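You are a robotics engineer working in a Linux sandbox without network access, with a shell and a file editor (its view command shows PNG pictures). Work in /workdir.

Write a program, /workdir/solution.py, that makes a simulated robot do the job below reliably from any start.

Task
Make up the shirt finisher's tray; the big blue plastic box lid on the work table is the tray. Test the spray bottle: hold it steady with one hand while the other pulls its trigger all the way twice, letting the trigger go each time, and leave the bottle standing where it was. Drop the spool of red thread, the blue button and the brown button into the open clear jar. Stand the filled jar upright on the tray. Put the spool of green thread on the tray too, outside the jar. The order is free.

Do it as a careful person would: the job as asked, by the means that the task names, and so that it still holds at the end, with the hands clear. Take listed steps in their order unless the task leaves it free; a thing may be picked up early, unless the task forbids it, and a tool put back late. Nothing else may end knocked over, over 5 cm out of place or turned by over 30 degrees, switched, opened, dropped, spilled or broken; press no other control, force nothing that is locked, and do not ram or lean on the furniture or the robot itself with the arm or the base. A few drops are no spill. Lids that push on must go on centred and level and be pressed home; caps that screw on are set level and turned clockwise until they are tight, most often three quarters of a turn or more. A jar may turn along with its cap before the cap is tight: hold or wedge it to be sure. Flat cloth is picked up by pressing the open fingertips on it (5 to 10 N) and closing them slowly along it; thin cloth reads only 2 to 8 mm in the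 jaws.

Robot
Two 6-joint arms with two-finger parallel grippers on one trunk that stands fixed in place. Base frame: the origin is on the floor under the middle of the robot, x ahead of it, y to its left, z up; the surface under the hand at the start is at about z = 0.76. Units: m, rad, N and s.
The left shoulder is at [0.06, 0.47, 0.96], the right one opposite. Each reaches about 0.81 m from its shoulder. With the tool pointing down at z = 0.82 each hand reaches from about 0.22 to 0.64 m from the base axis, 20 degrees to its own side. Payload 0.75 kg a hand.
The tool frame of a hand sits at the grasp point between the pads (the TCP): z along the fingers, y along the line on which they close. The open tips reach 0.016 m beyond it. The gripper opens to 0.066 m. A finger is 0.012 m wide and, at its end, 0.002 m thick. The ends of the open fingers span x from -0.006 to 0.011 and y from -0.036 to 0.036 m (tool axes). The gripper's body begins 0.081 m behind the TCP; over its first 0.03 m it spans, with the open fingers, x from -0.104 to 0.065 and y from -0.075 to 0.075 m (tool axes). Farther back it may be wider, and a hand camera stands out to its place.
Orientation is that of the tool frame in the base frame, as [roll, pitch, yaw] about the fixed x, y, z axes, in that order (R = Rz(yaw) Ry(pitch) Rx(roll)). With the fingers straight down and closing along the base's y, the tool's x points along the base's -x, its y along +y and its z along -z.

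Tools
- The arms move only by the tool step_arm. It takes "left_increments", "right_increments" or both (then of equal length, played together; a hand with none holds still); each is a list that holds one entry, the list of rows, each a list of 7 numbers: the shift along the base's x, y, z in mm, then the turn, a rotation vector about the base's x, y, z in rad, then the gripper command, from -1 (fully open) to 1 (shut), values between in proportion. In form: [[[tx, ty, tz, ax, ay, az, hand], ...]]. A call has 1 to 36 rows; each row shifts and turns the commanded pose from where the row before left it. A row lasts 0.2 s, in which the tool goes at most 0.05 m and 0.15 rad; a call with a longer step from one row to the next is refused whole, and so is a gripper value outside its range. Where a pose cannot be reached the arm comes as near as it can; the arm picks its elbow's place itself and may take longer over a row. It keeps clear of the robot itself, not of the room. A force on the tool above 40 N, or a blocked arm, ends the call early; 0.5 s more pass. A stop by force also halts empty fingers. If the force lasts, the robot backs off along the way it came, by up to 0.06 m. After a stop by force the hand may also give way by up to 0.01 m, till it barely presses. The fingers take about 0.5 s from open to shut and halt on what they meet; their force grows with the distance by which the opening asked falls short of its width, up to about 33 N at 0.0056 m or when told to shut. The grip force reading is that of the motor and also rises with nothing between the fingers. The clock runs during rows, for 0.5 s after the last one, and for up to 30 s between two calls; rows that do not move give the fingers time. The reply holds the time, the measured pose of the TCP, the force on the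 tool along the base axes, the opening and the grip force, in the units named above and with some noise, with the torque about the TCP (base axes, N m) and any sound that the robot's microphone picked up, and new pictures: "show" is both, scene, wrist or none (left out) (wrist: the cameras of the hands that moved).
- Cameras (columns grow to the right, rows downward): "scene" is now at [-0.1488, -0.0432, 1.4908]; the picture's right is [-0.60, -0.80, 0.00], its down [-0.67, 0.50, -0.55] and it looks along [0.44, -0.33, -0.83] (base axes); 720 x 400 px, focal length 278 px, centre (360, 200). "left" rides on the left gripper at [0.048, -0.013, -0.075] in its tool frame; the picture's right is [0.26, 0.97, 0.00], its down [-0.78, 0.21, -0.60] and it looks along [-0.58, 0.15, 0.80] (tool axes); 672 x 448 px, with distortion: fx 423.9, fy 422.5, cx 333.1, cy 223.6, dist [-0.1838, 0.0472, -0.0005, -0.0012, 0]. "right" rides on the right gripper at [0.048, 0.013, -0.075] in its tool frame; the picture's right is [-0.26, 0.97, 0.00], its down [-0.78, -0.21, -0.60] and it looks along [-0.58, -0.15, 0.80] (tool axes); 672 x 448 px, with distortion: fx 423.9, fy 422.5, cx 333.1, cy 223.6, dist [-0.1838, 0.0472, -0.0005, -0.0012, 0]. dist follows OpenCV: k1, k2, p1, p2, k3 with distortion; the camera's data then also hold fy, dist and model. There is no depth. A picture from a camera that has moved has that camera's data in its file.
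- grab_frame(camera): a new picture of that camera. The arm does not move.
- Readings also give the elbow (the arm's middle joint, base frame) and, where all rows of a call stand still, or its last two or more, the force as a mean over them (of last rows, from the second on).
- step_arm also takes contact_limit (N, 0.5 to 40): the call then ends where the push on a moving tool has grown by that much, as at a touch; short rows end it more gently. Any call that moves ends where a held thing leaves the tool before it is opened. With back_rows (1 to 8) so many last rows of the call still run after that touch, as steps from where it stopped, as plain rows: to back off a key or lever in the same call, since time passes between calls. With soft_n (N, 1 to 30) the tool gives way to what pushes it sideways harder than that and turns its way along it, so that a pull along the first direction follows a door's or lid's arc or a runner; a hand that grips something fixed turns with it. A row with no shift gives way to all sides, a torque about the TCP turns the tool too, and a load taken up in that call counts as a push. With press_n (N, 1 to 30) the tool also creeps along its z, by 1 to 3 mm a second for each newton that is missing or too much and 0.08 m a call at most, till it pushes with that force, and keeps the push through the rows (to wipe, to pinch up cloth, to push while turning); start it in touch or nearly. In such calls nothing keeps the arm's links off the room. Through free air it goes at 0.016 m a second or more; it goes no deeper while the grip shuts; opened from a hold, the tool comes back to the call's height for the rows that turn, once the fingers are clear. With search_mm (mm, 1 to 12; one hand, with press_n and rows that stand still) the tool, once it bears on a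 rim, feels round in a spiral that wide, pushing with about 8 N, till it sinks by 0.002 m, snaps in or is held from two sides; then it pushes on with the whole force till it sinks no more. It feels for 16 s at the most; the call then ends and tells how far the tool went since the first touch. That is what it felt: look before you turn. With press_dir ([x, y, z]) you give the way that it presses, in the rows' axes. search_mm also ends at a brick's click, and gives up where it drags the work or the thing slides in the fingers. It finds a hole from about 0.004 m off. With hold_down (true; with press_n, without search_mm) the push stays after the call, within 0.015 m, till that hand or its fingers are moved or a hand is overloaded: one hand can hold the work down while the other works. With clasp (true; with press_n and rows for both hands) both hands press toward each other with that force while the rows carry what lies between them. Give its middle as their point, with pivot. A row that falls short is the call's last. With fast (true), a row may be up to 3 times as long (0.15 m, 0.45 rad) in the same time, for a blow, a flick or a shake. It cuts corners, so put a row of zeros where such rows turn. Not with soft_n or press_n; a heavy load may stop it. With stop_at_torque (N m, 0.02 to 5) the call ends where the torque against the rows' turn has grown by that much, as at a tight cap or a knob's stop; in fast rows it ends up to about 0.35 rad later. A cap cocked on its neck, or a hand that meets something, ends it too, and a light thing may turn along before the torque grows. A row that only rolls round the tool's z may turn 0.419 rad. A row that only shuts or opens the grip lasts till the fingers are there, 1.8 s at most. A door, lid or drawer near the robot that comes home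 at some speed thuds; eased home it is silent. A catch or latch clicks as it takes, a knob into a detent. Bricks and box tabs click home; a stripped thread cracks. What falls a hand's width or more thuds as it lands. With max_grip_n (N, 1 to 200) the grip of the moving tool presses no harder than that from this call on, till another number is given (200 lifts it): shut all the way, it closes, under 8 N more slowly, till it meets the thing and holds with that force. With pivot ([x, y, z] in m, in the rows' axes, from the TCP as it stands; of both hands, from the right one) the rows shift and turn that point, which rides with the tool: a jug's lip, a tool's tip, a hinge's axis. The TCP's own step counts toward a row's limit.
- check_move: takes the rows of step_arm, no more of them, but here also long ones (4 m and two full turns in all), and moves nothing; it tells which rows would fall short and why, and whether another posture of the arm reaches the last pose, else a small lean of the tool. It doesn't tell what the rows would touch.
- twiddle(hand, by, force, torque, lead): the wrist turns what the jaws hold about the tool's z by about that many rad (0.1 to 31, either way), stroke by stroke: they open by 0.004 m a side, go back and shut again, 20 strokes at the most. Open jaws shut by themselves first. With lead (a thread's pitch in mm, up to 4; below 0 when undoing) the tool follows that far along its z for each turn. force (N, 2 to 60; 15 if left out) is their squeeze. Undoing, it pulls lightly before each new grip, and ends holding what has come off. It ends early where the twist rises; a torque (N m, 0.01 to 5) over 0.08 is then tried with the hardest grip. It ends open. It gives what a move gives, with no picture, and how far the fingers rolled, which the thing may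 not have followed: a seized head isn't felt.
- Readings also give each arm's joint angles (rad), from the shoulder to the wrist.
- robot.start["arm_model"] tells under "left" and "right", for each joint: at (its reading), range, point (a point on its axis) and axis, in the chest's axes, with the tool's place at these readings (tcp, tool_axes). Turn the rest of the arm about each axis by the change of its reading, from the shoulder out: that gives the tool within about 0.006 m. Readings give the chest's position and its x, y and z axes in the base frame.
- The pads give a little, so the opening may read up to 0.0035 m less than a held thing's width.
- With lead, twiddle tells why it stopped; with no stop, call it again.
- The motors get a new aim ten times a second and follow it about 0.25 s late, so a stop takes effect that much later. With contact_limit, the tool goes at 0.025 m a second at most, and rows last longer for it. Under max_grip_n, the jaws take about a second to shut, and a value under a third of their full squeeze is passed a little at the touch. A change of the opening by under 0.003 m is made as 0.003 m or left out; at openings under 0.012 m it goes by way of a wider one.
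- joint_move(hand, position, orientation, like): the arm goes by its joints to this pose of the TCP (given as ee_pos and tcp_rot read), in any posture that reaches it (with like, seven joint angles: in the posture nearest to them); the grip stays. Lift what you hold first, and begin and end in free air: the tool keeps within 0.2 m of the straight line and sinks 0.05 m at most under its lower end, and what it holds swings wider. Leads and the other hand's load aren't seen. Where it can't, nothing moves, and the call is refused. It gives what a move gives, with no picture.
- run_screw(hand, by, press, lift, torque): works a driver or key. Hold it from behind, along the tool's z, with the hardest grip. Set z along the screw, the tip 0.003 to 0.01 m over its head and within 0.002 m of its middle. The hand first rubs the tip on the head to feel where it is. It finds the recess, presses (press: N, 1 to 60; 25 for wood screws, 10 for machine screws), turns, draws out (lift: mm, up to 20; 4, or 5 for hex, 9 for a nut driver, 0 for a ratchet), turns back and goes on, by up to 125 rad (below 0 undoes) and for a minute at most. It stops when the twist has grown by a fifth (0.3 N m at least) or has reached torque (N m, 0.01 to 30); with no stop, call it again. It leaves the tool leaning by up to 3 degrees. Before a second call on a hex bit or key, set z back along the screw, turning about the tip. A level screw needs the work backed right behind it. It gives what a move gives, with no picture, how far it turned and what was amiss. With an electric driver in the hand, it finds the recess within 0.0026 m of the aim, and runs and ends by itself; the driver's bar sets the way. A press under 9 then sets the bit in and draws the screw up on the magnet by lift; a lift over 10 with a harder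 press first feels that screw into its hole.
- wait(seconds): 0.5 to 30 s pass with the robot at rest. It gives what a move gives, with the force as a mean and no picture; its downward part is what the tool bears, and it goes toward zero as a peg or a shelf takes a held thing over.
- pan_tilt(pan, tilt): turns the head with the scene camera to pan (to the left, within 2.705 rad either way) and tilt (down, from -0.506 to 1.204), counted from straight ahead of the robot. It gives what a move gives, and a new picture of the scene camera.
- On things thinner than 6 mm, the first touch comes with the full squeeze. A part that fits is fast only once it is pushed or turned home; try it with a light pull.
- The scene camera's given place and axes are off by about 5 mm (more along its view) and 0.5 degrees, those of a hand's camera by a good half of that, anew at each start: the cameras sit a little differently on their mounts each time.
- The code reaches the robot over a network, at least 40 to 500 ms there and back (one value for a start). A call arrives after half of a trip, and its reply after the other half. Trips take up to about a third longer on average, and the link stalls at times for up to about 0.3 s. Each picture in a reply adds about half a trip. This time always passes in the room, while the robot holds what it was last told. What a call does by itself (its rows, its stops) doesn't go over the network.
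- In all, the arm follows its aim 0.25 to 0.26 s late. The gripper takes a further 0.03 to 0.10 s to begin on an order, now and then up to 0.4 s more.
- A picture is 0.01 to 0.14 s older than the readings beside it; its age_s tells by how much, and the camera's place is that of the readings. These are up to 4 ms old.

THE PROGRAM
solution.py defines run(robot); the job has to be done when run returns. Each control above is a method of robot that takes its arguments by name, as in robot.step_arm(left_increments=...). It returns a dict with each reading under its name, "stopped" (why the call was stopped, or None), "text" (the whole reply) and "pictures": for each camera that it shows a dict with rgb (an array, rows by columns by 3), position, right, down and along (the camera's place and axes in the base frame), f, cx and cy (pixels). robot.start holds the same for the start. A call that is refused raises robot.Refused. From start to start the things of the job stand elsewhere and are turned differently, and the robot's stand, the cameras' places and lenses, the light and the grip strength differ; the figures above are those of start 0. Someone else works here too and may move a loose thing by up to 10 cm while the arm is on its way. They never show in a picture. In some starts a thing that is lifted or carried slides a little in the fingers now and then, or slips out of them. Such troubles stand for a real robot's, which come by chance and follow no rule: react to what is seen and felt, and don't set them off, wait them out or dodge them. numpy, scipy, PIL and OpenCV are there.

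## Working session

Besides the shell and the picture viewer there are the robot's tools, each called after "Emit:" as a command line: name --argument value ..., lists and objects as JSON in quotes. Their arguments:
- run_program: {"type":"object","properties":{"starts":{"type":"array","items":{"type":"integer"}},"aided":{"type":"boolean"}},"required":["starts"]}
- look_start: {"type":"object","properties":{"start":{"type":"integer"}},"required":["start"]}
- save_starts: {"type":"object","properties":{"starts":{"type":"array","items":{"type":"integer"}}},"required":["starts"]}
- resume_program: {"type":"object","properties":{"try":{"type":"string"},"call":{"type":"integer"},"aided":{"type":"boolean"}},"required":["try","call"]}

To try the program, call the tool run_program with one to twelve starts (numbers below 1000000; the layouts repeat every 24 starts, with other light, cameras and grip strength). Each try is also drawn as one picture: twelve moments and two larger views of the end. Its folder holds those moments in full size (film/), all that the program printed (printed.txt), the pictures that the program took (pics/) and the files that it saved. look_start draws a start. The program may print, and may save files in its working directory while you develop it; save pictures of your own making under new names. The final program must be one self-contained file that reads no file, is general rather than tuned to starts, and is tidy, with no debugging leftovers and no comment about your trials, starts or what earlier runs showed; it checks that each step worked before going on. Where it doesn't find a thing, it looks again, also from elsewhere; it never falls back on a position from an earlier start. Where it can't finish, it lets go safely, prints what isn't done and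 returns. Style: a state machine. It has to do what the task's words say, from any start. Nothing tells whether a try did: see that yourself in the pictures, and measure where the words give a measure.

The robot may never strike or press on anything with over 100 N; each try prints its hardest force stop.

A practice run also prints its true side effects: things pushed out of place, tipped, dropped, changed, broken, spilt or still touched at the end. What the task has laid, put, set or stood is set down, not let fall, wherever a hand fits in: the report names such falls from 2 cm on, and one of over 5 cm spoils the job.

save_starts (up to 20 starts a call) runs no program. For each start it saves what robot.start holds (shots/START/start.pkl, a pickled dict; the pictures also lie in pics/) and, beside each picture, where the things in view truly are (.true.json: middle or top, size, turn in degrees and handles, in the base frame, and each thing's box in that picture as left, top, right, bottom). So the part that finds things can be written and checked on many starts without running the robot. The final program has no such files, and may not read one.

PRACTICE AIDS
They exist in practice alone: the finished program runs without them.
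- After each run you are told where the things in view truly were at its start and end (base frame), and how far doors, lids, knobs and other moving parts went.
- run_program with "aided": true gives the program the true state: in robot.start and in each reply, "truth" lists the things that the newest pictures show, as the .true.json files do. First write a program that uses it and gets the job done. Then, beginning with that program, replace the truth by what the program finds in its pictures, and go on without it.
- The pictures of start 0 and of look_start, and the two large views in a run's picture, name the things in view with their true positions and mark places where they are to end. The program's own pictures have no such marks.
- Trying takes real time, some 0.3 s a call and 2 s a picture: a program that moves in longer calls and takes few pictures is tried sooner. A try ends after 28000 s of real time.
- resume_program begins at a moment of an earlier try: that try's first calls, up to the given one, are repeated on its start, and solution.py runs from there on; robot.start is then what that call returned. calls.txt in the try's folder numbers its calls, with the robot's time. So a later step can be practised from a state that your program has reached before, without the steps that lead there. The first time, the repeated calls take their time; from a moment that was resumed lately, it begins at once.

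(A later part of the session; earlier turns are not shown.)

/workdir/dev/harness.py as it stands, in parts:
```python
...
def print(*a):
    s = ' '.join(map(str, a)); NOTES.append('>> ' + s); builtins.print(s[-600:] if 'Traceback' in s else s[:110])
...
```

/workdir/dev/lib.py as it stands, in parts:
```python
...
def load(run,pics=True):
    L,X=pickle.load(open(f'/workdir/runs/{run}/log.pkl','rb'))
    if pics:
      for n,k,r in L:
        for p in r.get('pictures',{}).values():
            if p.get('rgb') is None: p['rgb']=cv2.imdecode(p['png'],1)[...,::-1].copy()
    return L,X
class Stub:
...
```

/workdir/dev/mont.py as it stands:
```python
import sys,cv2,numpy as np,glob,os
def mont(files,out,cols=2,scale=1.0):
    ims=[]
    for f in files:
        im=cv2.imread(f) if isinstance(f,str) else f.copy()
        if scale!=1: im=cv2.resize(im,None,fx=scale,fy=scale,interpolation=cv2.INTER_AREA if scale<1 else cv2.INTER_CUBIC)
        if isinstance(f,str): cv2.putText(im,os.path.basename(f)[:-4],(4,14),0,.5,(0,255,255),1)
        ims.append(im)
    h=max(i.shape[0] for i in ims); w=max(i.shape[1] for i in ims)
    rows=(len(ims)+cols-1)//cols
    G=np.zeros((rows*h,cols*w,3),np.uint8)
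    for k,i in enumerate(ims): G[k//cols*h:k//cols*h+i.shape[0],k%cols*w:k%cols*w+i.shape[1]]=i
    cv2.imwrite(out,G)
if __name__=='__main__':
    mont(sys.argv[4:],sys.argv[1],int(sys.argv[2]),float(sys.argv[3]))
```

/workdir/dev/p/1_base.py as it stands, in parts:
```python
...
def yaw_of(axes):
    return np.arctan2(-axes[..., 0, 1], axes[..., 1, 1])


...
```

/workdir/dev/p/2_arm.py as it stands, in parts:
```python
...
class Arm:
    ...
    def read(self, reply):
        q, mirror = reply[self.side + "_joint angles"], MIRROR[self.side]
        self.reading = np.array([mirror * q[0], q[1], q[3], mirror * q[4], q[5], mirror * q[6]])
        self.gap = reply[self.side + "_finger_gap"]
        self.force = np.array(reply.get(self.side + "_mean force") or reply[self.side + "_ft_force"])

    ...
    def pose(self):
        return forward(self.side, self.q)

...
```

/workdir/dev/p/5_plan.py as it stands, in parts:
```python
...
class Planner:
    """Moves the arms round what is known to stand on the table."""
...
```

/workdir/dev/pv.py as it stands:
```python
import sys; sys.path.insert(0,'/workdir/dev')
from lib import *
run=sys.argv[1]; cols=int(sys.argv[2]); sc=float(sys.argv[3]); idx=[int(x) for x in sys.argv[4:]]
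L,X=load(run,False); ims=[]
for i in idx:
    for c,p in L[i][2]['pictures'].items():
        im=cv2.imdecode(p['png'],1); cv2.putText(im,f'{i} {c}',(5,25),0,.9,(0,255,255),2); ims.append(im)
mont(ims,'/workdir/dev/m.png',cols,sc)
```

```bash
cd /workdir; for s in 0 2 4; do echo == $s; grep -v "seek\|confirm [jrgt]\|confirm b[lr]" runs/012_start$s/notes.txt | cut -c1-130; done
```

```text
== 0
47 explored [-1.6 -0.   0.1  2.2  1.5  1. ] [ 6.4 -3.1 -6.1] | [ 0.1  0.2 -0.  -2.1 -2.1 -2.3] [ 2.2 -2.8  0.1]
51 confirm bottle r sh0.92 e1.65 c0.57 [ 0.6 -4.3]
53 hold bottle left 300 85 [-1.02  0.44  2.13  0.02 -0.91 -0.01] 2.92
60 confirm bottle l sh0.69 e1.28 c0.66 [1.3 0.9]
63 confirm bottle l sh0.67 e1.32 c0.62 [-0.3 -0.2]
65 confirm bottle l sh0.74 e1.12 c0.52 [0.3 0.2]
66 at err [ 0.2  0.5 -0.8] F [-9.4 15.5  3.9] gap 0.066
67 shut err [-0.  -0.3 -1.7] F [-6.51 11.78  4.54] gap 0.0559
73 inhand sprayer [-1.8  3.4 -3.3] e1.01 c0.76 s0.94
75 push -4.2 side 0.1 dz 1.0 holder 0.0 F 9.8 -0.0 |12| gap 0.0559 lead 0.3 [-0.0]
76 push -0.3 side -1.1 dz 1.7 holder 1.6 F 13.9 -0.8 |12| gap 0.0559 lead 1.9 [-0.0]
77 push 2.0 side -0.7 dz 0.4 holder 3.2 F 12.1 -0.6 |14| gap 0.0559 lead 4.8 [3.5]
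78 push 2.3 side -1.0 dz 0.4 holder 3.7 F 15.9 -2.2 |12| gap 0.0559 lead 7.8 [3.5]
79 push 3.6 side -0.7 dz -0.9 holder 3.4 F 15.8 -2.7 |15| gap 0.0559 lead 10.5 [5.6]
80 push 4.1 side -0.7 dz -1.1 holder 4.0 F 15.3 -4.7 |16| gap 0.0559 lead 13.8 [6.4]
81 push 5.1 side -0.4 dz -1.2 holder 3.7 F 15.7 -5.5 |14| gap 0.0559 lead 16.6 [7.6]
82 push 6.0 side -0.8 dz -0.9 holder 3.9 F 17.1 -6.9 |8| gap 0.0559 lead 19.8 [9.0]
83 push 6.9 side -0.7 dz -1.4 holder 3.9 F 15.5 -8.1 |14| gap 0.0561 lead 22.9 [10.2]
84 push 7.1 side -0.4 dz -1.3 holder 4.0 F 15.7 -8.4 |10| gap 0.0561 lead 26.2 [10.9]
85 push 7.2 side -0.3 dz -0.9 holder 5.0 F 17.4 -10.0 |12| gap 0.0561 lead 30.3 [11.1]
86 push 8.3 side -0.8 dz -1.0 holder 3.7 F 17.0 -9.5 |11| gap 0.0561 lead 33.0 [11.4]
87 push 9.5 side -0.9 dz -1.6 holder 2.4 F 19.6 -11.2 |12| gap 0.0561 lead 34.7 [13.9]
88 push 9.5 side -0.5 dz -0.7 holder 3.9 F 22.3 -13.3 |16| gap 0.0561 lead 38.0 [13.9]
89 push 10.2 side -0.5 dz -0.7 holder 3.2 F 22.1 -13.0 |15| gap 0.0561 lead 40.3 [14.9]
90 push 13.4 side -1.0 dz -1.2 holder 1.4 F 22.2 -12.0 |12| gap 0.0568 lead 41.0 [18.6]
91 push 15.0 side -0.2 dz -0.9 holder 2.4 F 26.9 -13.5 |14| gap 0.057 lead 43.2 [20.0]
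92 push 14.7 side -0.8 dz -0.4 holder 4.0 F 26.7 -15.4 |16| gap 0.057 lead 46.7 [20.0]
93 push 14.7 side -0.1 dz 0.3 holder 5.3 F 25.1 -17.1 |18| gap 0.0564 lead 51.2 [19.0]
94 push 14.0 side -0.1 dz 0.3 holder 6.0 F 23.7 -16.7 |18| gap 0.0564 lead 56.0 [18.6]
96 push 0 side -0.6 dz -3.6 holder 3.5 F -10.5 -1.1 |6| gap 0.0561 lead 3.8 [-0.0]
98 inhand sprayer [-0.8  1.4 -1.1] e0.73 c0.70 s0.96
103 push -5.7 side -1.8 dz 2.3 holder 0.0 F 8.9 -2.4 |6| gap 0.0561 lead 3.8 [-0.0]
104 push -1.6 side -0.6 dz 2.5 holder 0.0 F 8.2 -0.5 |6| gap 0.0561 lead 3.8 [-0.0]
105 push 2.3 side -0.7 dz 0.8 holder 0.0 F 9.6 -1.1 |6| gap 0.0561 lead 3.8 [-0.0]
106 push 5.2 side -0.5 dz 2.1 holder 1.9 F 13.2 -2.2 |8| gap 0.0561 lead 5.7 [0.6]
107 push 6.9 side -0.3 dz 1.3 holder 2.5 F 14.9 -1.1 |10| gap 0.0561 lead 7.8 [3.5]
108 push 6.8 side -0.9 dz 0.6 holder 4.3 F 15.6 -3.8 |12| gap 0.0561 lead 11.6 [4.8]
109 push 8.4 side -0.2 dz 0.4 holder 3.3 F 16.2 -3.9 |9| gap 0.0559 lead 14.0 [6.4]
110 push 10.2 side -0.6 dz -1.0 holder 2.4 F 16.3 -4.9 |8| gap 0.0561 lead 15.8 [9.2]
111 push 10.7 side -0.8 dz -0.7 holder 3.5 F 18.6 -6.3 |16| gap 0.0561 lead 18.8 [9.8]
112 push 11.9 side -0.8 dz -1.1 holder 3.5 F 20.0 -6.4 |14| gap 0.0561 lead 21.6 [10.9]
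113 push 14.0 side -0.6 dz -1.6 holder 2.4 F 21.1 -6.0 |15| gap 0.0561 lead 23.3 [13.5]
114 push 14.2 side -0.6 dz -0.8 holder 3.9 F 20.6 -8.1 |21| gap 0.0561 lead 26.7 [14.7]
115 push 15.4 side 0.6 dz -1.6 holder 3.9 F 22.6 -9.6 |19| gap 0.0561 lead 29.9 [16.1]
116 push 15.1 side 0.1 dz -0.7 holder 5.3 F 22.0 -10.8 |17| gap 0.0561 lead 34.4 [15.5]
117 push 15.6 side 0.1 dz -0.7 holder 4.9 F 22.3 -10.4 |12| gap 0.0561 lead 38.2 [16.2]
118 push 17.1 side 0.1 dz -1.6 holder 3.3 F 21.8 -11.9 |14| gap 0.0564 lead 40.6 [18.4]
119 push 17.0 side -0.3 dz -1.3 holder 3.9 F 23.5 -14.0 |16| gap 0.0564 lead 43.8 [18.2]
120 push 17.6 side -0.0 dz -0.9 holder 3.9 F 23.7 -15.0 |16| gap 0.0564 lead 46.9 [18.8]
121 push 17.4 side -0.3 dz -1.2 holder 4.6 F 24.3 -16.7 |19| gap 0.0566 lead 50.7 [19.0]
122 push 17.7 side 0.5 dz -1.2 holder 4.6 F 25.5 -16.9 |19| gap 0.0568 lead 54.3 [19.0]
124 push 0 side -1.0 dz -0.7 holder -0.3 F -10.4 -1.2 |6| gap 0.0559 lead 3.5 [-0.0]
126 inhand sprayer [-0.7  1.3 -1.9] e0.78 c0.71 s0.95
141 confirm bottle r sh1.00 e1.86 c0.58 [-3.5  3.5]
>> The job is done.
>> cpu 36
== 2
47 explored [-0.8 -0.1 -0.7  3.   1.6 -2.3] [-3.3  1.9  0.1] | [-1.2  0.4 -0.2  4.7  1.2  4.3] [-2.   1.5  6.3]
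50 confirm bottle l sh0.96 e1.65 c0.53 [1.  0.9]
52 hold bottle left 298 85 [-0.87  0.35  2.33  0.24 -1.03 -0.11] 3.13
58 confirm bottle l sh0.73 e1.43 c0.61 [-0.4 -0.2]
60 confirm bottle l sh0.72 e1.37 c0.59 [0.1 0.1]
62 confirm bottle l sh0.86 e1.25 c0.49 [-0. -0.]
63 at err [-0.2 -0.5 -0.9] F [-8.5 13.1  4.5] gap 0.066
64 shut err [-0.  -0.4 -0.9] F [-6.39  9.73  3.66] gap 0.0574
70 inhand sprayer [-0.5  1.   0.8] e1.10 c0.58 s0.78
72 push -5.1 side -0.2 dz 0.7 holder 0.4 F 14.0 0.8 |14| gap 0.0574 lead 1.0 [-0.0]
73 push -4.2 side -0.1 dz 0.1 holder 4.7 F 14.0 1.0 |12| gap 0.0574 lead 5.7 [1.9]
74 push -3.1 side -0.4 dz -0.2 holder 3.6 F 14.5 -2.6 |10| gap 0.0574 lead 8.4 [2.0]
75 push -2.7 side -0.0 dz -0.6 holder 3.5 F 16.7 -3.8 |13| gap 0.0574 lead 11.1 [3.2]
76 push -2.1 side -0.1 dz -1.3 holder 3.9 F 17.2 -2.9 |10| gap 0.0574 lead 14.3 [5.0]
77 push -2.1 side 0.3 dz -0.2 holder 4.7 F 18.3 -3.9 |14| gap 0.0574 lead 18.3 [4.7]
78 push -0.9 side 0.3 dz -1.1 holder 3.6 F 17.9 -7.4 |10| gap 0.0575 lead 20.9 [5.6]
79 push 0.7 side -0.3 dz -1.2 holder 2.4 F 20.5 -6.8 |10| gap 0.0575 lead 22.5 [7.7]
80 push 1.6 side 0.0 dz -1.1 holder 3.0 F 20.8 -9.6 |11| gap 0.0575 lead 25.0 [8.9]
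81 push 3.1 side 0.5 dz -1.3 holder 3.3 F 23.1 -11.9 |13| gap 0.0575 lead 27.7 [10.3]
82 push 4.5 side 0.4 dz -1.3 holder 3.3 F 23.8 -12.6 |14| gap 0.0576 lead 30.4 [12.2]
83 push 5.8 side -1.0 dz -0.7 holder 3.4 F 26.2 -10.9 |13| gap 0.0576 lead 33.2 [14.3]
84 push 7.1 side -0.9 dz -1.0 holder 3.3 F 26.6 -14.7 |15| gap 0.0576 lead 35.8 [15.6]
85 push 8.5 side -1.3 dz -1.0 holder 3.3 F 23.7 -14.3 |15| gap 0.0576 lead 38.5 [17.5]
86 push 8.9 side -1.6 dz -1.3 holder 3.3 F 26.0 -16.5 |17| gap 0.0576 lead 41.1 [17.7]
87 push 9.4 side -1.2 dz -1.3 holder 3.3 F 28.4 -16.7 |17| gap 0.0578 lead 43.8 [18.6]
88 push 10.1 side -1.6 dz -1.4 holder 3.4 F 28.4 -17.8 |18| gap 0.0581 lead 46.5 [19.3]
89 push 10.8 side -2.1 dz -0.9 holder 3.6 F 28.9 -17.4 |18| gap 0.0586 lead 49.3 [20.0]
90 push 11.6 side -1.2 dz -0.4 holder 3.6 F 29.0 -19.4 |21| gap 0.0586 lead 52.2 [20.0]
91 push 12.2 side -2.1 dz 0.5 holder 3.6 F 29.7 -21.9 |23| gap 0.0586 lead 55.0 [20.0]
92 push 12.7 side -2.4 dz 2.2 holder 4.7 F 28.0 -22.0 |24| gap 0.0584 lead 59.1 [20.0]
93 push 12.7 side -2.6 dz 1.7 holder 4.7 F 27.7 -24.2 |26| gap 0.0586 lead 62.9 [20.0]
94 push 13.2 side -2.5 dz 1.9 holder 4.3 F 26.1 -23.3 |25| gap 0.0584 lead 66.2 [20.0]
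95 push 14.0 side -1.8 dz 2.2 holder 4.3 F 28.4 -27.8 |29| gap 0.0586 lead 69.7 [20.0]
96 push 14.2 side -1.8 dz 2.0 holder 4.3 F 30.2 -26.8 |29| gap 0.0588 lead 73.1 [20.0]
98 push 0 side -0.8 dz -4.0 holder 2.3 F -11.9 1.4 |15| gap 0.0577 lead 2.8 [-0.0]
100 inhand sprayer [-2.6  4.5  4.1] e0.95 c0.48 s0.71
106 push -5.3 side -0.1 dz 1.7 holder 0.1 F 10.6 1.4 |16| gap 0.0577 lead 2.9 [-0.0]
107 push -0.9 side 0.5 dz 2.4 holder 0.1 F 13.5 0.6 |16| gap 0.0577 lead 2.9 [-0.0]
108 push 1.0 side 0.7 dz 3.3 holder 3.0 F 16.1 -1.3 |14| gap 0.0577 lead 5.9 [1.3]
109 push 2.7 side 0.8 dz 1.6 holder 3.5 F 15.6 -2.8 |11| gap 0.0577 lead 8.8 [3.4]
110 push 3.7 side 0.7 dz 1.2 holder 3.2 F 16.9 -4.9 |9| gap 0.0577 lead 11.4 [4.9]
111 push 4.8 side -0.4 dz 1.0 holder 3.6 F 19.3 -3.4 |9| gap 0.0577 lead 14.3 [6.8]
112 push 4.7 side -0.3 dz 1.4 holder 4.1 F 18.9 -7.5 |9| gap 0.0577 lead 17.7 [6.8]
113 push 6.0 side -0.3 dz -0.1 holder 3.2 F 18.7 -8.4 |11| gap 0.0577 lead 20.1 [7.7]
114 push 7.3 side -0.4 dz 0.2 holder 3.5 F 23.1 -7.8 |9| gap 0.0578 lead 23.0 [11.0]
115 push 9.6 side -0.7 dz -0.3 holder 3.0 F 22.3 -8.2 |10| gap 0.0578 lead 25.3 [12.7]
116 push 10.6 side -0.7 dz 0.0 holder 3.5 F 25.1 -10.3 |12| gap 0.0578 lead 28.1 [13.5]
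117 push 11.2 side -1.3 dz -0.3 holder 3.5 F 25.6 -10.8 |12| gap 0.0584 lead 30.8 [14.9]
118 push 12.1 side -0.9 dz -0.5 holder 4.1 F 21.7 -15.0 |16| gap 0.0584 lead 34.3 [15.4]
119 push 11.6 side -0.9 dz 0.1 holder 5.1 F 23.3 -16.5 |18| gap 0.058 lead 38.5 [14.7]
120 push 12.2 side -0.9 dz -0.9 holder 4.4 F 23.9 -15.0 |17| gap 0.0586 lead 41.9 [16.3]
121 push 12.2 side -0.9 dz -0.9 holder 4.4 F 24.0 -19.8 |21| gap 0.0587 lead 45.4 [16.2]
123 push 0 side 0.1 dz -1.2 holder -0.8 F -13.0 1.1 |16| gap 0.057 lead 2.0 [-0.0]
125 inhand sprayer [-3.1  5.5  2.5] e1.09 c0.53 s0.67
140 confirm bottle r sh0.70 e0.49 c0.10 [-9.8 -5.1]
142 confirm bottle r sh1.00 e0.63 c0.07 [-10.    4.9]
>> The job is done.
>> cpu 36
== 4
47 explored [-0.9 -0.2 -0.   2.   0.3  0.4] [-1.4 -1.  -1.8] | [ 1.1 -0.4  0.2 -3.2 -0.   1.3] [-0.7 -1.7  4.4]
53 confirm bottle r sh1.00 e1.46 c0.30 [-0.4  1. ]
53 hold bottle left 282 75 [-0.64  0.29  2.09  1.07 -0.81 -0.68] 2.65
59 confirm bottle l sh0.71 e1.47 c0.53 [0.8 0.2]
61 confirm bottle l sh0.73 e1.45 c0.50 [-0.1 -0. ]
63 confirm bottle l sh0.67 e1.51 c0.40 [-0.1 -0. ]
64 at err [-0.4  0.4  0.8] F [-9.3 12.8  4.5] gap 0.0661
65 shut err [-1.  -0.6 -1.5] F [-8.97 11.79  5.02] gap 0.0581
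71 inhand sprayer [-1.   1.7 -3.2] e1.00 c0.58 s0.71
73 push -3.9 side -0.1 dz -0.4 holder 0.0 F 11.6 1.5 |15| gap 0.0581 lead -0.3 [-0.0]
74 push -3.3 side -0.3 dz -0.6 holder 3.8 F 14.5 0.4 |14| gap 0.0581 lead 3.5 [-0.0]
75 push -2.1 side 0.1 dz -0.1 holder 4.3 F 12.9 -1.9 |12| gap 0.0581 lead 6.9 [0.8]
76 push -2.1 side -0.0 dz -0.5 holder 4.2 F 14.4 -3.1 |12| gap 0.0581 lead 10.3 [0.8]
77 push -2.5 side -0.3 dz -0.8 holder 5.1 F 15.7 -2.0 |13| gap 0.0581 lead 14.5 [2.0]
78 push -2.5 side -0.3 dz -0.8 holder 5.1 F 14.4 -4.2 |8| gap 0.0581 lead 18.6 [2.1]
79 push -1.2 side -0.3 dz -0.8 holder 3.8 F 13.9 -6.9 |11| gap 0.0581 lead 21.4 [2.6]
80 push -0.3 side -0.4 dz -1.5 holder 3.0 F 17.1 -6.8 |9| gap 0.0581 lead 23.6 [3.9]
81 push -0.4 side -0.2 dz -1.3 holder 3.3 F 20.0 -11.6 |13| gap 0.0581 lead 26.3 [4.1]
82 push 0.5 side -0.1 dz -1.9 holder 3.1 F 20.6 -9.8 |11| gap 0.0585 lead 28.7 [5.6]
83 push 1.3 side -0.3 dz -1.9 holder 3.6 F 22.9 -12.6 |14| gap 0.0585 lead 31.6 [6.5]
84 push 1.6 side -0.6 dz -2.5 holder 3.5 F 22.1 -12.7 |14| gap 0.0585 lead 34.2 [6.9]
85 push 2.1 side -0.6 dz -2.2 holder 3.6 F 22.2 -15.6 |17| gap 0.0585 lead 37.0 [7.4]
86 push 3.4 side -0.7 dz -2.5 holder 2.9 F 23.4 -14.4 |15| gap 0.0585 lead 39.2 [9.0]
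87 push 4.3 side -1.5 dz -1.8 holder 2.9 F 25.5 -15.6 |16| gap 0.0585 lead 41.4 [9.8]
88 push 6.1 side -1.3 dz -1.5 holder 2.2 F 25.2 -17.8 |19| gap 0.0585 lead 43.0 [10.8]
89 push 8.0 side -1.6 dz -0.4 holder 2.4 F 27.1 -15.9 |16| gap 0.0585 lead 45.0 [12.4]
90 push 9.7 side -1.3 dz 0.6 holder 2.5 F 26.7 -16.5 |17| gap 0.0585 lead 47.0 [13.6]
91 push 12.3 side -1.7 dz 1.1 holder 2.2 F 28.1 -18.3 |19| gap 0.0589 lead 48.7 [15.7]
92 push 14.1 side -1.8 dz 1.0 holder 2.9 F 30.5 -18.7 |21| gap 0.0589 lead 51.1 [17.2]
93 push 14.7 side -2.1 dz 0.7 holder 3.5 F 29.7 -20.0 |21| gap 0.0589 lead 53.9 [19.5]
94 push 16.1 side -2.3 dz 1.3 holder 3.5 F 28.0 -18.2 |20| gap 0.0589 lead 56.7 [20.0]
95 push 16.1 side -2.6 dz 1.4 holder 4.4 F 30.8 -21.0 |23| gap 0.0593 lead 60.3 [20.0]
96 push 15.9 side -2.9 dz 1.5 holder 4.6 F 29.0 -19.9 |22| gap 0.0593 lead 64.1 [20.0]
97 push 15.5 side -2.6 dz 1.7 holder 6.0 F 23.4 -25.1 |26| gap 0.0593 lead 69.1 [20.0]
99 push 0 side 0.3 dz -2.6 holder 1.3 F -12.4 0.6 |10| gap 0.0589 lead 0.9 [-0.0]
101 inhand sprayer [-2.9  5.  -0.1] e0.58 c0.56 s0.64
>> spray test: the trigger is not where it should be
118 confirm bottle r sh1.00 e0.81 c0.41 [-9.8  3.6]
118 hold bottle left 279 75 [-0.61  0.3   2.07  1.17 -0.87 -0.73] 2.50
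124 confirm bottle l sh0.70 e1.51 c0.52 [0.1 0. ]
126 confirm bottle l sh0.67 e1.34 c0.46 [0.3 0.1]
128 confirm bottle l sh0.62 e1.40 c0.35 [0. 0.]
129 at err [ 0.2 -0.8  0.9] F [-9.1 11.8  4.1] gap 0.0661
130 shut err [ 0.4 -0.8 -0.1] F [-7.16  9.64  5.07] gap 0.0574
133 inhand sprayer [-0.5  2.5 -1.6] e0.74 c0.68 s0.79
135 push -6.2 side 0.6 dz -1.0 holder 0.0 F 8.6 4.9 |12| gap 0.0574 lead -1.8 [-0.0]
136 push -3.2 side -1.3 dz 0.1 holder 1.3 F 9.2 4.7 |12| gap 0.0574 lead -0.5 [-0.0]
137 push -2.4 side -2.8 dz 1.3 holder 2.0 F 10.6 2.6 |10| gap 0.0574 lead 1.3 [-0.0]
138 push -2.5 side -2.1 dz 1.3 holder 2.7 F 11.1 0.9 |6| gap 0.0574 lead 3.6 [-0.0]
139 push -1.9 side -2.0 dz 1.1 holder 2.8 F 11.7 -3.6 |4| gap 0.0574 lead 5.9 [-0.0]
140 push -3.2 side -1.9 dz -0.8 holder 4.3 F 11.2 -6.7 |8| gap 0.0574 lead 9.6 [-0.0]
141 push -2.4 side -1.2 dz -0.7 holder 4.0 F 11.3 -7.3 |10| gap 0.0574 lead 12.7 [0.4]
142 push -0.6 side -1.6 dz -0.2 holder 3.2 F 11.0 -9.7 |12| gap 0.0574 lead 15.1 [2.4]
143 push -0.4 side -1.3 dz -0.3 holder 3.6 F 12.3 -9.3 |11| gap 0.0574 lead 18.1 [2.8]
144 push 0.3 side -0.6 dz -0.3 holder 3.6 F 12.1 -16.6 |20| gap 0.0574 lead 20.9 [3.5]
145 push 0.5 side -0.6 dz -0.3 holder 3.5 F 14.4 -15.2 |18| gap 0.0574 lead 23.7 [4.8]
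146 push 1.2 side 0.1 dz -1.3 holder 3.7 F 16.3 -20.0 |25| gap 0.0574 lead 26.7 [5.4]
147 push 2.5 side 0.1 dz -1.3 holder 2.4 F 16.8 -18.4 |22| gap 0.0574 lead 28.5 [7.5]
148 push 3.2 side -0.6 dz -1.8 holder 2.1 F 19.8 -19.1 |21| gap 0.0574 lead 30.2 [8.1]
149 push 3.8 side -1.8 dz -0.1 holder 2.2 F 21.1 -15.7 |17| gap 0.0574 lead 32.1 [9.2]
150 push 4.9 side -1.2 dz -1.2 holder 2.6 F 22.0 -18.0 |19| gap 0.0574 lead 34.3 [10.5]
151 push 6.0 side -1.4 dz -0.8 holder 2.8 F 19.6 -16.8 |17| gap 0.0578 lead 36.7 [12.1]
152 push 7.6 side -1.0 dz -0.1 holder 2.4 F 20.7 -13.1 |14| gap 0.0578 lead 38.5 [13.3]
153 push 9.1 side -1.1 dz -0.3 holder 1.4 F 20.7 -10.8 |15| gap 0.0578 lead 39.6 [15.4]
154 push 9.5 side -0.7 dz -0.0 holder 2.3 F 23.8 -12.6 |17| gap 0.0574 lead 41.7 [15.8]
155 push 10.7 side -0.1 dz -0.0 holder 2.1 F 25.2 -11.7 |18| gap 0.0578 lead 43.4 [16.7]
156 push 11.8 side -0.1 dz 0.7 holder 2.7 F 27.4 -12.2 |20| gap 0.0581 lead 45.7 [18.4]
157 push 13.4 side 0.2 dz 0.5 holder 3.2 F 27.4 -16.0 |20| gap 0.0581 lead 48.4 [19.4]
158 push 13.7 side -0.7 dz 0.9 holder 3.9 F 30.0 -22.7 |23| gap 0.0581 lead 51.6 [20.0]
159 push 13.9 side -0.9 dz 0.8 holder 4.0 F 29.2 -25.1 |26| gap 0.0585 lead 54.8 [19.9]
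160 push 14.5 side -1.9 dz 0.9 holder 3.4 F 29.0 -20.8 |21| gap 0.0585 lead 57.4 [20.0]
161 push 13.3 side -1.9 dz 0.9 holder 4.6 F 27.3 -22.7 |23| gap 0.0585 lead 61.3 [20.0]
163 push 0 side -0.1 dz -1.3 holder 2.5 F -9.0 6.1 |14| gap 0.0574 lead 0.7 [-0.0]
165 inhand sprayer [-0.6  2.9  1. ] e0.85 c0.57 s0.80
178 confirm bottle r sh0.63 e1.22 c0.48 [-3.7 -0.9]
>> The job is done.
>> cpu 38
```

```bash
cd /workdir && cat > dev/t27.py <<'E'
import sys; sys.path.insert(0,'/workdir/dev')
from lib import *
run=sys.argv[1]; L,X=load(run,False); P=Planner(Stub(load(run)[0]))
for i in range(int(sys.argv[2]),int(sys.argv[3]),int(sys.argv[4])):
    n,k,r=L[i]; T={t['name']:t for t in r.get('truth',[])}
    if 'spray bottle' not in T or 'left_ee_pos' not in r: continue
    b=T['spray bottle']; [a.read(r) for a in P.arms]; R,Lf=P.arms
    print(i,b['centre'],b['yaw'],b.get('tilt'),T.get('spray trigger',{}).get('now'),'| L',(Lf.pose[0]*1000).round(),np.degrees(yaw_of(Lf.pose[1])).round(1),Lf.force.round(),r['left_grasp_force'],'| R',(R.pose[0]*1000).round(),R.force.round())
print(T.get('spray trigger'))
E
python3 dev/t27.py 012_start2 62 136 2; python3 dev/pv.py 012_start2 3 0.9 62 70 97 100 122 125
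```

```text
64 [0.41, -0.06, 0.86] -180.0 0 -0.0 | L [429. -40. 932.] -56.8 [-6. 10.  4.] 19.2 | R [ 299. -493. 1136.] [-8.  1. -9.]
66 [0.41, -0.06, 0.86] -180.0 0 -0.0 | L [429. -40. 932.] -56.8 [-6. 10.  4.] 19.4 | R [ 422. -222. 1032.] [2. 0. 8.]
68 [0.41, -0.06, 0.86] -180.0 0 -0.0 | L [429. -40. 932.] -56.8 [-6. 10.  4.] 19.5 | R [ 322. -121.  966.] [3. 3. 8.]
72 [0.411, -0.06, 0.86] -180.0 0 -0.0 | L [429. -40. 932.] -56.6 [-7. 11.  5.] 19.3 | R [343. -83. 959.] [ -8. -14.   6.]
74 [0.414, -0.058, 0.86] -179.0 0 2.0 | L [432. -39. 932.] -56.4 [-2.  9.  4.] 19.6 | R [347. -80. 958.] [ -9. -14.   3.]
76 [0.414, -0.058, 0.86] -180.0 0 5.0 | L [432. -38. 932.] -56.6 [-1.  8.  7.] 19.7 | R [349. -80. 957.] [-11. -16.   8.]
78 [0.414, -0.058, 0.86] -179.0 0 5.6 | L [432. -39. 931.] -56.3 [4. 8. 4.] 19.9 | R [350. -80. 957.] [-12. -16.   6.]
80 [0.413, -0.059, 0.86] -180.0 0 8.9 | L [431. -39. 932.] -56.4 [8. 6. 5.] 19.6 | R [351. -78. 957.] [-14. -17.   3.]
82 [0.413, -0.058, 0.86] -180.0 0 12.2 | L [432. -39. 932.] -56.3 [12.  4.  5.] 19.6 | R [354. -77. 956.] [-16. -20.   4.]
84 [0.412, -0.058, 0.861] -180.0 1 15.6 | L [431. -38. 933.] -56.5 [15.  4.  2.] 19.5 | R [356. -75. 957.] [-18. -21.   4.]
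86 [0.412, -0.058, 0.861] 180.0 1 17.7 | L [431. -38. 933.] -56.5 [15.  6.  3.] 19.8 | R [357. -73. 956.] [-18. -21.   6.]
88 [0.412, -0.058, 0.861] 180.0 1 19.3 | L [431. -38. 932.] -56.4 [14. 11.  4.] 21.6 | R [358. -73. 956.] [-20. -22.   3.]
90 [0.412, -0.058, 0.861] 180.0 2 20.0 | L [432. -38. 933.] -56.3 [18.  8.  7.] 20.1 | R [360. -72. 957.] [-21. -21.   2.]
92 [0.411, -0.058, 0.862] 179.0 4 20.0 | L [432. -38. 932.] -56.2 [19. 11.  8.] 19.7 | R [361. -70. 960.] [-21. -20.   5.]
94 [0.411, -0.058, 0.862] 179.0 4 20.0 | L [432. -38. 933.] -56.4 [20. 12.  9.] 20.2 | R [361. -70. 960.] [-21. -16.   3.]
96 [0.411, -0.058, 0.862] 179.0 5 20.0 | L [432. -38. 933.] -56.5 [21. 17.  9.] 22.1 | R [362. -70. 960.] [-24. -20.   5.]
98 [0.409, -0.059, 0.862] 179.0 3 -0.0 | L [430. -39. 931.] -56.8 [-8. 12.  4.] 17.6 | R [340. -84. 954.] [  7.  12. -10.]
102 [0.409, -0.059, 0.862] 179.0 3 -0.0 | L [430. -39. 931.] -56.8 [-8. 12.  4.] 17.6 | R [337. -82. 960.] [ -4. -12.   6.]
104 [0.409, -0.059, 0.862] 179.0 3 -0.0 | L [430. -39. 931.] -56.8 [-8. 12.  4.] 17.4 | R [336. -82. 959.] [ 1. -1. -7.]
106 [0.409, -0.059, 0.862] 179.0 3 -0.0 | L [431. -39. 932.] -56.8 [-8. 12.  6.] 17.4 | R [341. -80. 963.] [ -6. -11.   2.]
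108 [0.411, -0.058, 0.862] 179.0 4 1.3 | L [433. -38. 932.] -56.4 [-5. 12.  7.] 17.2 | R [349. -76. 964.] [-10. -15.   6.]
110 [0.412, -0.058, 0.862] 179.0 4 4.9 | L [433. -38. 932.] -56.4 [3. 5. 6.] 18.0 | R [352. -74. 962.] [ -9. -18.   6.]
112 [0.412, -0.057, 0.862] 179.0 4 6.8 | L [434. -37. 932.] -56.4 [6. 5. 6.] 18.2 | R [353. -73. 963.] [-12. -17.   7.]
114 [0.412, -0.057, 0.862] 179.0 3 11.0 | L [434. -37. 932.] -56.4 [7. 4. 5.] 18.2 | R [354. -72. 961.] [-15. -20.   6.]
116 [0.413, -0.057, 0.862] 178.0 4 13.5 | L [433. -37. 932.] -56.7 [11.  1.  5.] 18.1 | R [357. -70. 961.] [-17. -21.   8.]
118 [0.413, -0.056, 0.862] 178.0 4 15.4 | L [434. -37. 932.] -56.5 [16.  3.  4.] 20.4 | R [359. -68. 961.] [-15. -17.   8.]
120 [0.413, -0.056, 0.862] 178.0 4 16.3 | L [434. -36. 932.] -56.3 [16.  1.  5.] 20.9 | R [359. -68. 960.] [-16. -20.   6.]
124 [0.41, -0.058, 0.861] 178.0 2 -0.0 | L [430. -40. 932.] -57.0 [-9. 12.  5.] 18.6 | R [ 295. -113.  961.] [ 6. 13. -9.]
126 [0.41, -0.058, 0.861] 178.0 2 -0.0 | L [430. -40. 932.] -57.0 [-8. 12.  5.] 18.7 | R [ 358. -127.  935.] [ -3.  -3. -11.]
128 [0.41, -0.058, 0.861] 178.0 2 -0.0 | L [431. -40. 932.] -56.8 [-6. 10.  7.] 18.9 | R [ 436. -232. 1029.] [ -1.   1. -10.]
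130 [0.41, -0.058, 0.861] 178.0 2 -0.0 | L [431. -40. 932.] -56.8 [-5. 10.  6.] 19.0 | R [ 303. -502. 1132.] [ 1.  2. -9.]
132 [0.407, -0.06, 0.86] 178.0 0 -0.0 | L [428. -42. 931.] -57.2 [-5.  7.  4.] 0.0 | R [ 303. -502. 1132.] [ 1.  1. -9.]
134 [0.401, -0.054, 0.86] 161.0 0 -0.0 | L [395.  21. 935.] -56.6 [  9. -12. -10.] 0.0 | R [ 303. -502. 1132.] [ 1.  0. -9.]
{'name': 'spray trigger', 'centre': [0.361, -0.06, 0.967], 'handles': [[0.357, -0.06, 0.955]], 'moves': 'turns', 'axis': [0.15, -0.99, 0.0], 'pivot': [0.366, -0.059, 0.993], 'now': -0.0, 'shut_open': [0.0, 20.0]}
```

View /workdir/dev/m.png

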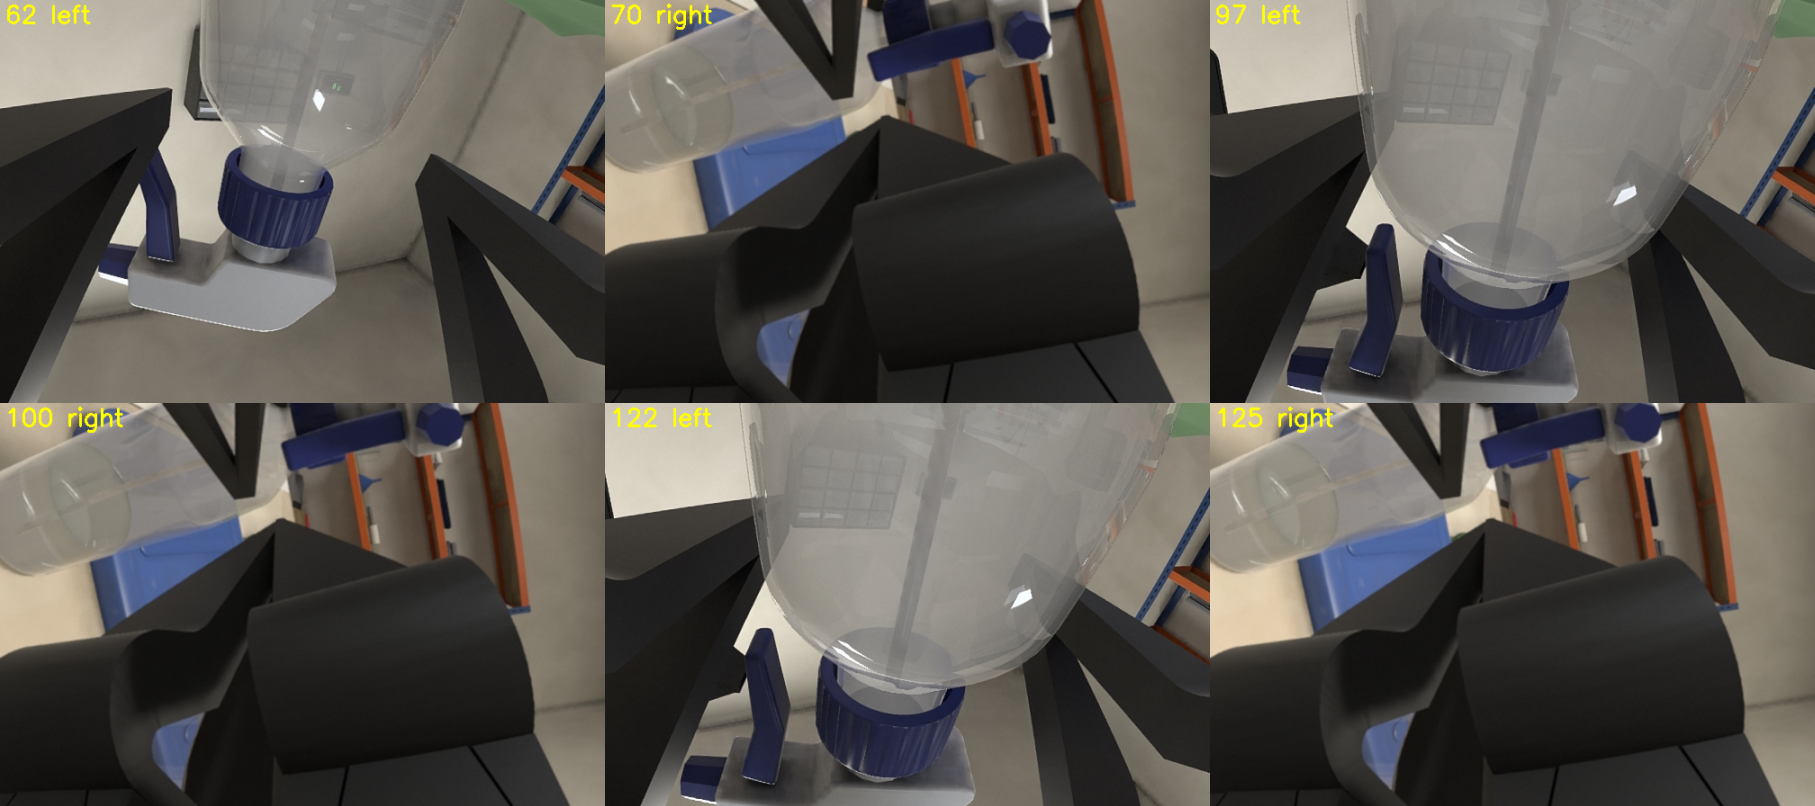

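```bash
cd /workdir; ls; wc -l dev/p/*.py; cat dev/build.sh; cat dev/p/1_base.py
```

```text
dev
pics
runs
shots
solution.py
start0
  200 dev/p/1_base.py
  188 dev/p/2_arm.py
  188 dev/p/3_view.py
  289 dev/p/4_things.py
  203 dev/p/5_plan.py
  555 dev/p/6_job.py
 1623 total
cd /workdir/dev; cat p/*.py trace.py harness.py $@ > ../solution.py; python3 -c "compile(open('../solution.py').read(),'s','exec')"
"""Makes up the shirt finisher's tray and tests the spray bottle.

The hands first photograph the table. These pictures calibrate both arms and show where the
things are. A state machine then does one part of the job after the other, looking again before
every grasp and checking every result. Units are m, rad and N, in the base frame.
"""
import collections
import contextlib
import copy
import itertools

import cv2
import numpy as np
from scipy.optimize import least_squares
from scipy.sparse.csgraph import dijkstra
from scipy.spatial.distance import cdist
from scipy.spatial.transform import Rotation

TABLE = 0.76
UP = np.array([0.0, 0.0, 1.0])
LEVEL = np.eye(3)[:2]


class Failure(Exception):
    """A step did not work."""


# ---------------------------------------------------------------- geometry

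def unit(v):
    v = np.asarray(v, float)
    return v / np.maximum(np.linalg.norm(v, axis=-1, keepdims=True), 1e-12)


def heading(angle):
    """Level unit vectors at these angles from the x axis."""
    return np.stack([np.cos(angle), np.sin(angle), np.zeros_like(angle)], -1)


def spin(axis, angle):
    """Rotation matrices about the x (0), y (1) or z (2) axis."""
    angle = np.asarray(angle, float)
    i, j = (axis + 1) % 3, (axis + 2) % 3
    m = np.zeros(angle.shape + (3, 3))
    m[..., axis, axis] = 1
    m[..., i, i] = m[..., j, j] = np.cos(angle)
    m[..., j, i] = np.sin(angle)
    m[..., i, j] = -np.sin(angle)
    return m


def rotation_vector(matrix):
    return Rotation.from_matrix(matrix).as_rotvec()


def pointing(yaw, tilt):
    """Tool axes with a level closing line; the fingers lean by tilt from straight down toward yaw."""
    return spin(2, yaw) @ spin(1, np.pi - np.asarray(tilt, float))


def yaw_of(axes):
    return np.arctan2(-axes[..., 0, 1], axes[..., 1, 1])


def combinations(*values):
    """Every combination of the values, as one flat array for each argument."""
    return [a.ravel() for a in np.meshgrid(*values, indexing="ij")]


# ---------------------------------------------------------------- the arms' shape

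SHOULDER = {"left": np.array([0.06, 0.47, 0.96]), "right": np.array([0.06, -0.47, 0.96])}
MIRROR = {"left": -1.0, "right": 1.0}
UPPER_ARM, FOREARM, HAND = np.array([0.05955, 0.0, 0.3]), 0.3, 0.2
JOINT_LOW = np.array([-2.9, -1.6, 0.6, -2.9, -1.7, -2.9])
JOINT_HIGH = np.array([2.9, 1.15, 2.85, 2.9, 2.05, 2.9])
STRAIGHT_WRIST = 0.3            # a wrist that is bent by less than this is nearly singular
FULL_GAP = 0.066
TIP = np.array([0.0036, 0.0, 0.0158])   # middle of the fingers' ends, in the tool frame
TIP_HALF_WIDTH = 0.0047
NO_LOAD = np.zeros((0, 3))

# Spheres (x, y, z, radius) that fill a finger, y counted from its pad, and the gripper's body.
FINGER = 1e-3 * np.array([
    [1, 1.5, 13.3, 2.5], [6.3, 1.5, 13.3, 2.5], [0, 3.5, 6, 4], [6.5, 3.5, 6, 4],
    [0, 5.5, -4, 5.5], [7, 5.5, -4, 5.5], [-1, 8, -16, 8], [8, 8, -16, 8],
    [-2, 11, -32, 11], [9, 11, -32, 11], [-2, 14, -52, 14], [16, 14, -52, 14],
    [-2, 15, -72, 15], [16, 15, -72, 15]])
BODY = 1e-3 * np.array(
    [[x, y, -98, 20] for x in (-10, 14) for y in (-58, -29, 0, 29, 58)]
    + [[-78, -10, -108, 30], [-78, 10, -108, 30], [-45, 0, -118, 27], [48, -13, -86, 22],
       [48, 13, -86, 22], [0, 0, -130, 42], [0, 0, -165, 38], [0, 0, -200, 42]])


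def links(side, q):
    """Elbow, wrist, TCP and tool axes for joint angles q."""
    axes = spin(2, q[..., 0]) @ spin(1, q[..., 1])
    elbow = SHOULDER[side] + axes @ UPPER_ARM
    axes = axes @ spin(1, q[..., 2])
    wrist = elbow + FOREARM * axes[..., 2]
    axes = axes @ spin(2, q[..., 3]) @ spin(1, q[..., 4]) @ spin(2, q[..., 5])
    return elbow, wrist, wrist + HAND * axes[..., 2], axes


def forward(side, q):
    return links(side, q)[2:]


def inverse(side, position, axes, bend):
    """Joint angles for tool poses, with the wrist bent to the side of bend; NaN if out of reach."""
    d = position - HAND * axes[..., 2] - SHOULDER[side]
    out = np.hypot(d[..., 0], d[..., 1])
    upper, crook = np.linalg.norm(UPPER_ARM), np.arctan2(UPPER_ARM[0], UPPER_ARM[2])
    cosine = (out ** 2 + d[..., 2] ** 2 - upper ** 2 - FOREARM ** 2) / (2 * upper * FOREARM)
    fold = np.arccos(np.clip(cosine, -1, 1))
    waist = np.arctan2(d[..., 1], d[..., 0])
    lift = np.arctan2(out, d[..., 2]) - np.arctan2(FOREARM * np.sin(fold), upper + FOREARM * cosine)
    m = np.swapaxes(spin(2, waist) @ spin(1, lift + fold), -1, -2) @ axes
    q = np.stack([waist, lift - crook, fold + crook,
                  np.arctan2(bend * m[..., 1, 2], bend * m[..., 0, 2]),
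                  bend * np.arccos(np.clip(m[..., 2, 2], -1, 1)),
                  np.arctan2(bend * m[..., 2, 1], -bend * m[..., 2, 0])], -1)
    good = ((q > JOINT_LOW) & (q < JOINT_HIGH)).all(-1) & (np.abs(q[..., 4]) > STRAIGHT_WRIST)
    return np.where(good[..., None], q, np.nan)


def reachable(q):
    return np.isfinite(q[..., 0])


def arm_spheres(side, q, gap, load=NO_LOAD):
    """Centres and radii of spheres that fill the arm: first its load, then the fingers, then the rest."""
    finger = FINGER + [0, gap / 2, 0, 0]
    hand = np.vstack([np.c_[load, np.zeros(len(load))], finger, finger * [1, -1, 1, 1], BODY])
    elbow, wrist, tcp, axes = links(side, q)
    centres = [tcp[..., None, :] + hand[:, :3] @ np.swapaxes(axes, -1, -2),
               wrist[..., None, :] + np.linspace(0.17, 1, 6)[:, None] * (elbow - wrist)[..., None, :]]
    return np.concatenate(centres, -2), np.r_[hand[:, 3], np.full(5, 0.042), 0.055]


# ---------------------------------------------------------------- obstacles and routes

def block(centre, z, half=(0.0, 0.0), corner=0.0, yaw=0.0, skin=0.0):
    """An upright block from z[0] to z[1], grown by corner sideways and by skin all round."""
    return [centre[0], centre[1], z[0], z[1], half[0], half[1], corner, yaw, skin]


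def distances(points, blocks):
    """Signed distance of each point to the nearest of the blocks."""
    x, y, low, high, half_x, half_y, corner, yaw, skin = np.array(blocks, np.float32).T
    points = points.astype(np.float32)
    dx, dy, z = points[..., :1] - x, points[..., 1:2] - y, points[..., 2:]
    a = np.abs(dx * np.cos(yaw) + dy * np.sin(yaw)) - half_x
    b = np.abs(dy * np.cos(yaw) - dx * np.sin(yaw)) - half_y

    def join(u, v):
        return np.sqrt(np.maximum(u, 0) ** 2 + np.maximum(v, 0) ** 2) + np.minimum(np.maximum(u, v), 0)

    return (join(join(a, b) - corner, np.maximum(low - z, z - high)) - skin).min(-1)


def shortest_route(nodes, tolls, weights, passable):
    """The numbers of the nodes on a short chain of passable legs, or None. It leads from the first node
    to one of the goals, which are the next nodes; tolls adds a cost to each goal."""
    cost = cdist(nodes * weights, nodes * weights) + 0.01
    cost[cost > np.sort(cost, axis=1)[:, min(16, len(nodes) - 1), None]] = 0
    known = {}

    def free(a, b):
        if (a, b) not in known:
            known[a, b] = passable(nodes[a], nodes[b])
        return known[a, b]

    for _ in range(150):
        length, before = dijkstra(cost, directed=False, indices=0, return_predecessors=True)
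        chain = [1 + np.argmin(length[1:1 + len(tolls)] + tolls)]
        if not np.isfinite(length[chain[0]]):
            return None
        while chain[0] != 0:
            chain.insert(0, before[chain[0]])
        blocked = [leg for leg in zip(chain, chain[1:]) if not free(*leg)]
        for a, b in blocked:
            cost[a, b] = cost[b, a] = 0
        if not blocked:
            route = [0]
            while route[-1] != chain[-1]:
                route.append(next(node for node in reversed(chain) if free(route[-1], node)))
            return route
    return None


def between(a, b, count):
    return a + np.linspace(0, 1, int(count) + 1)[:, None] * (b - a)


def eased(count):
    """Shares of a move for so many rows, starting and ending gently."""
    share = np.linspace(0, 1, int(count) + 1)[1:]
    return share - 0.1 * np.sin(2 * np.pi * share)
```

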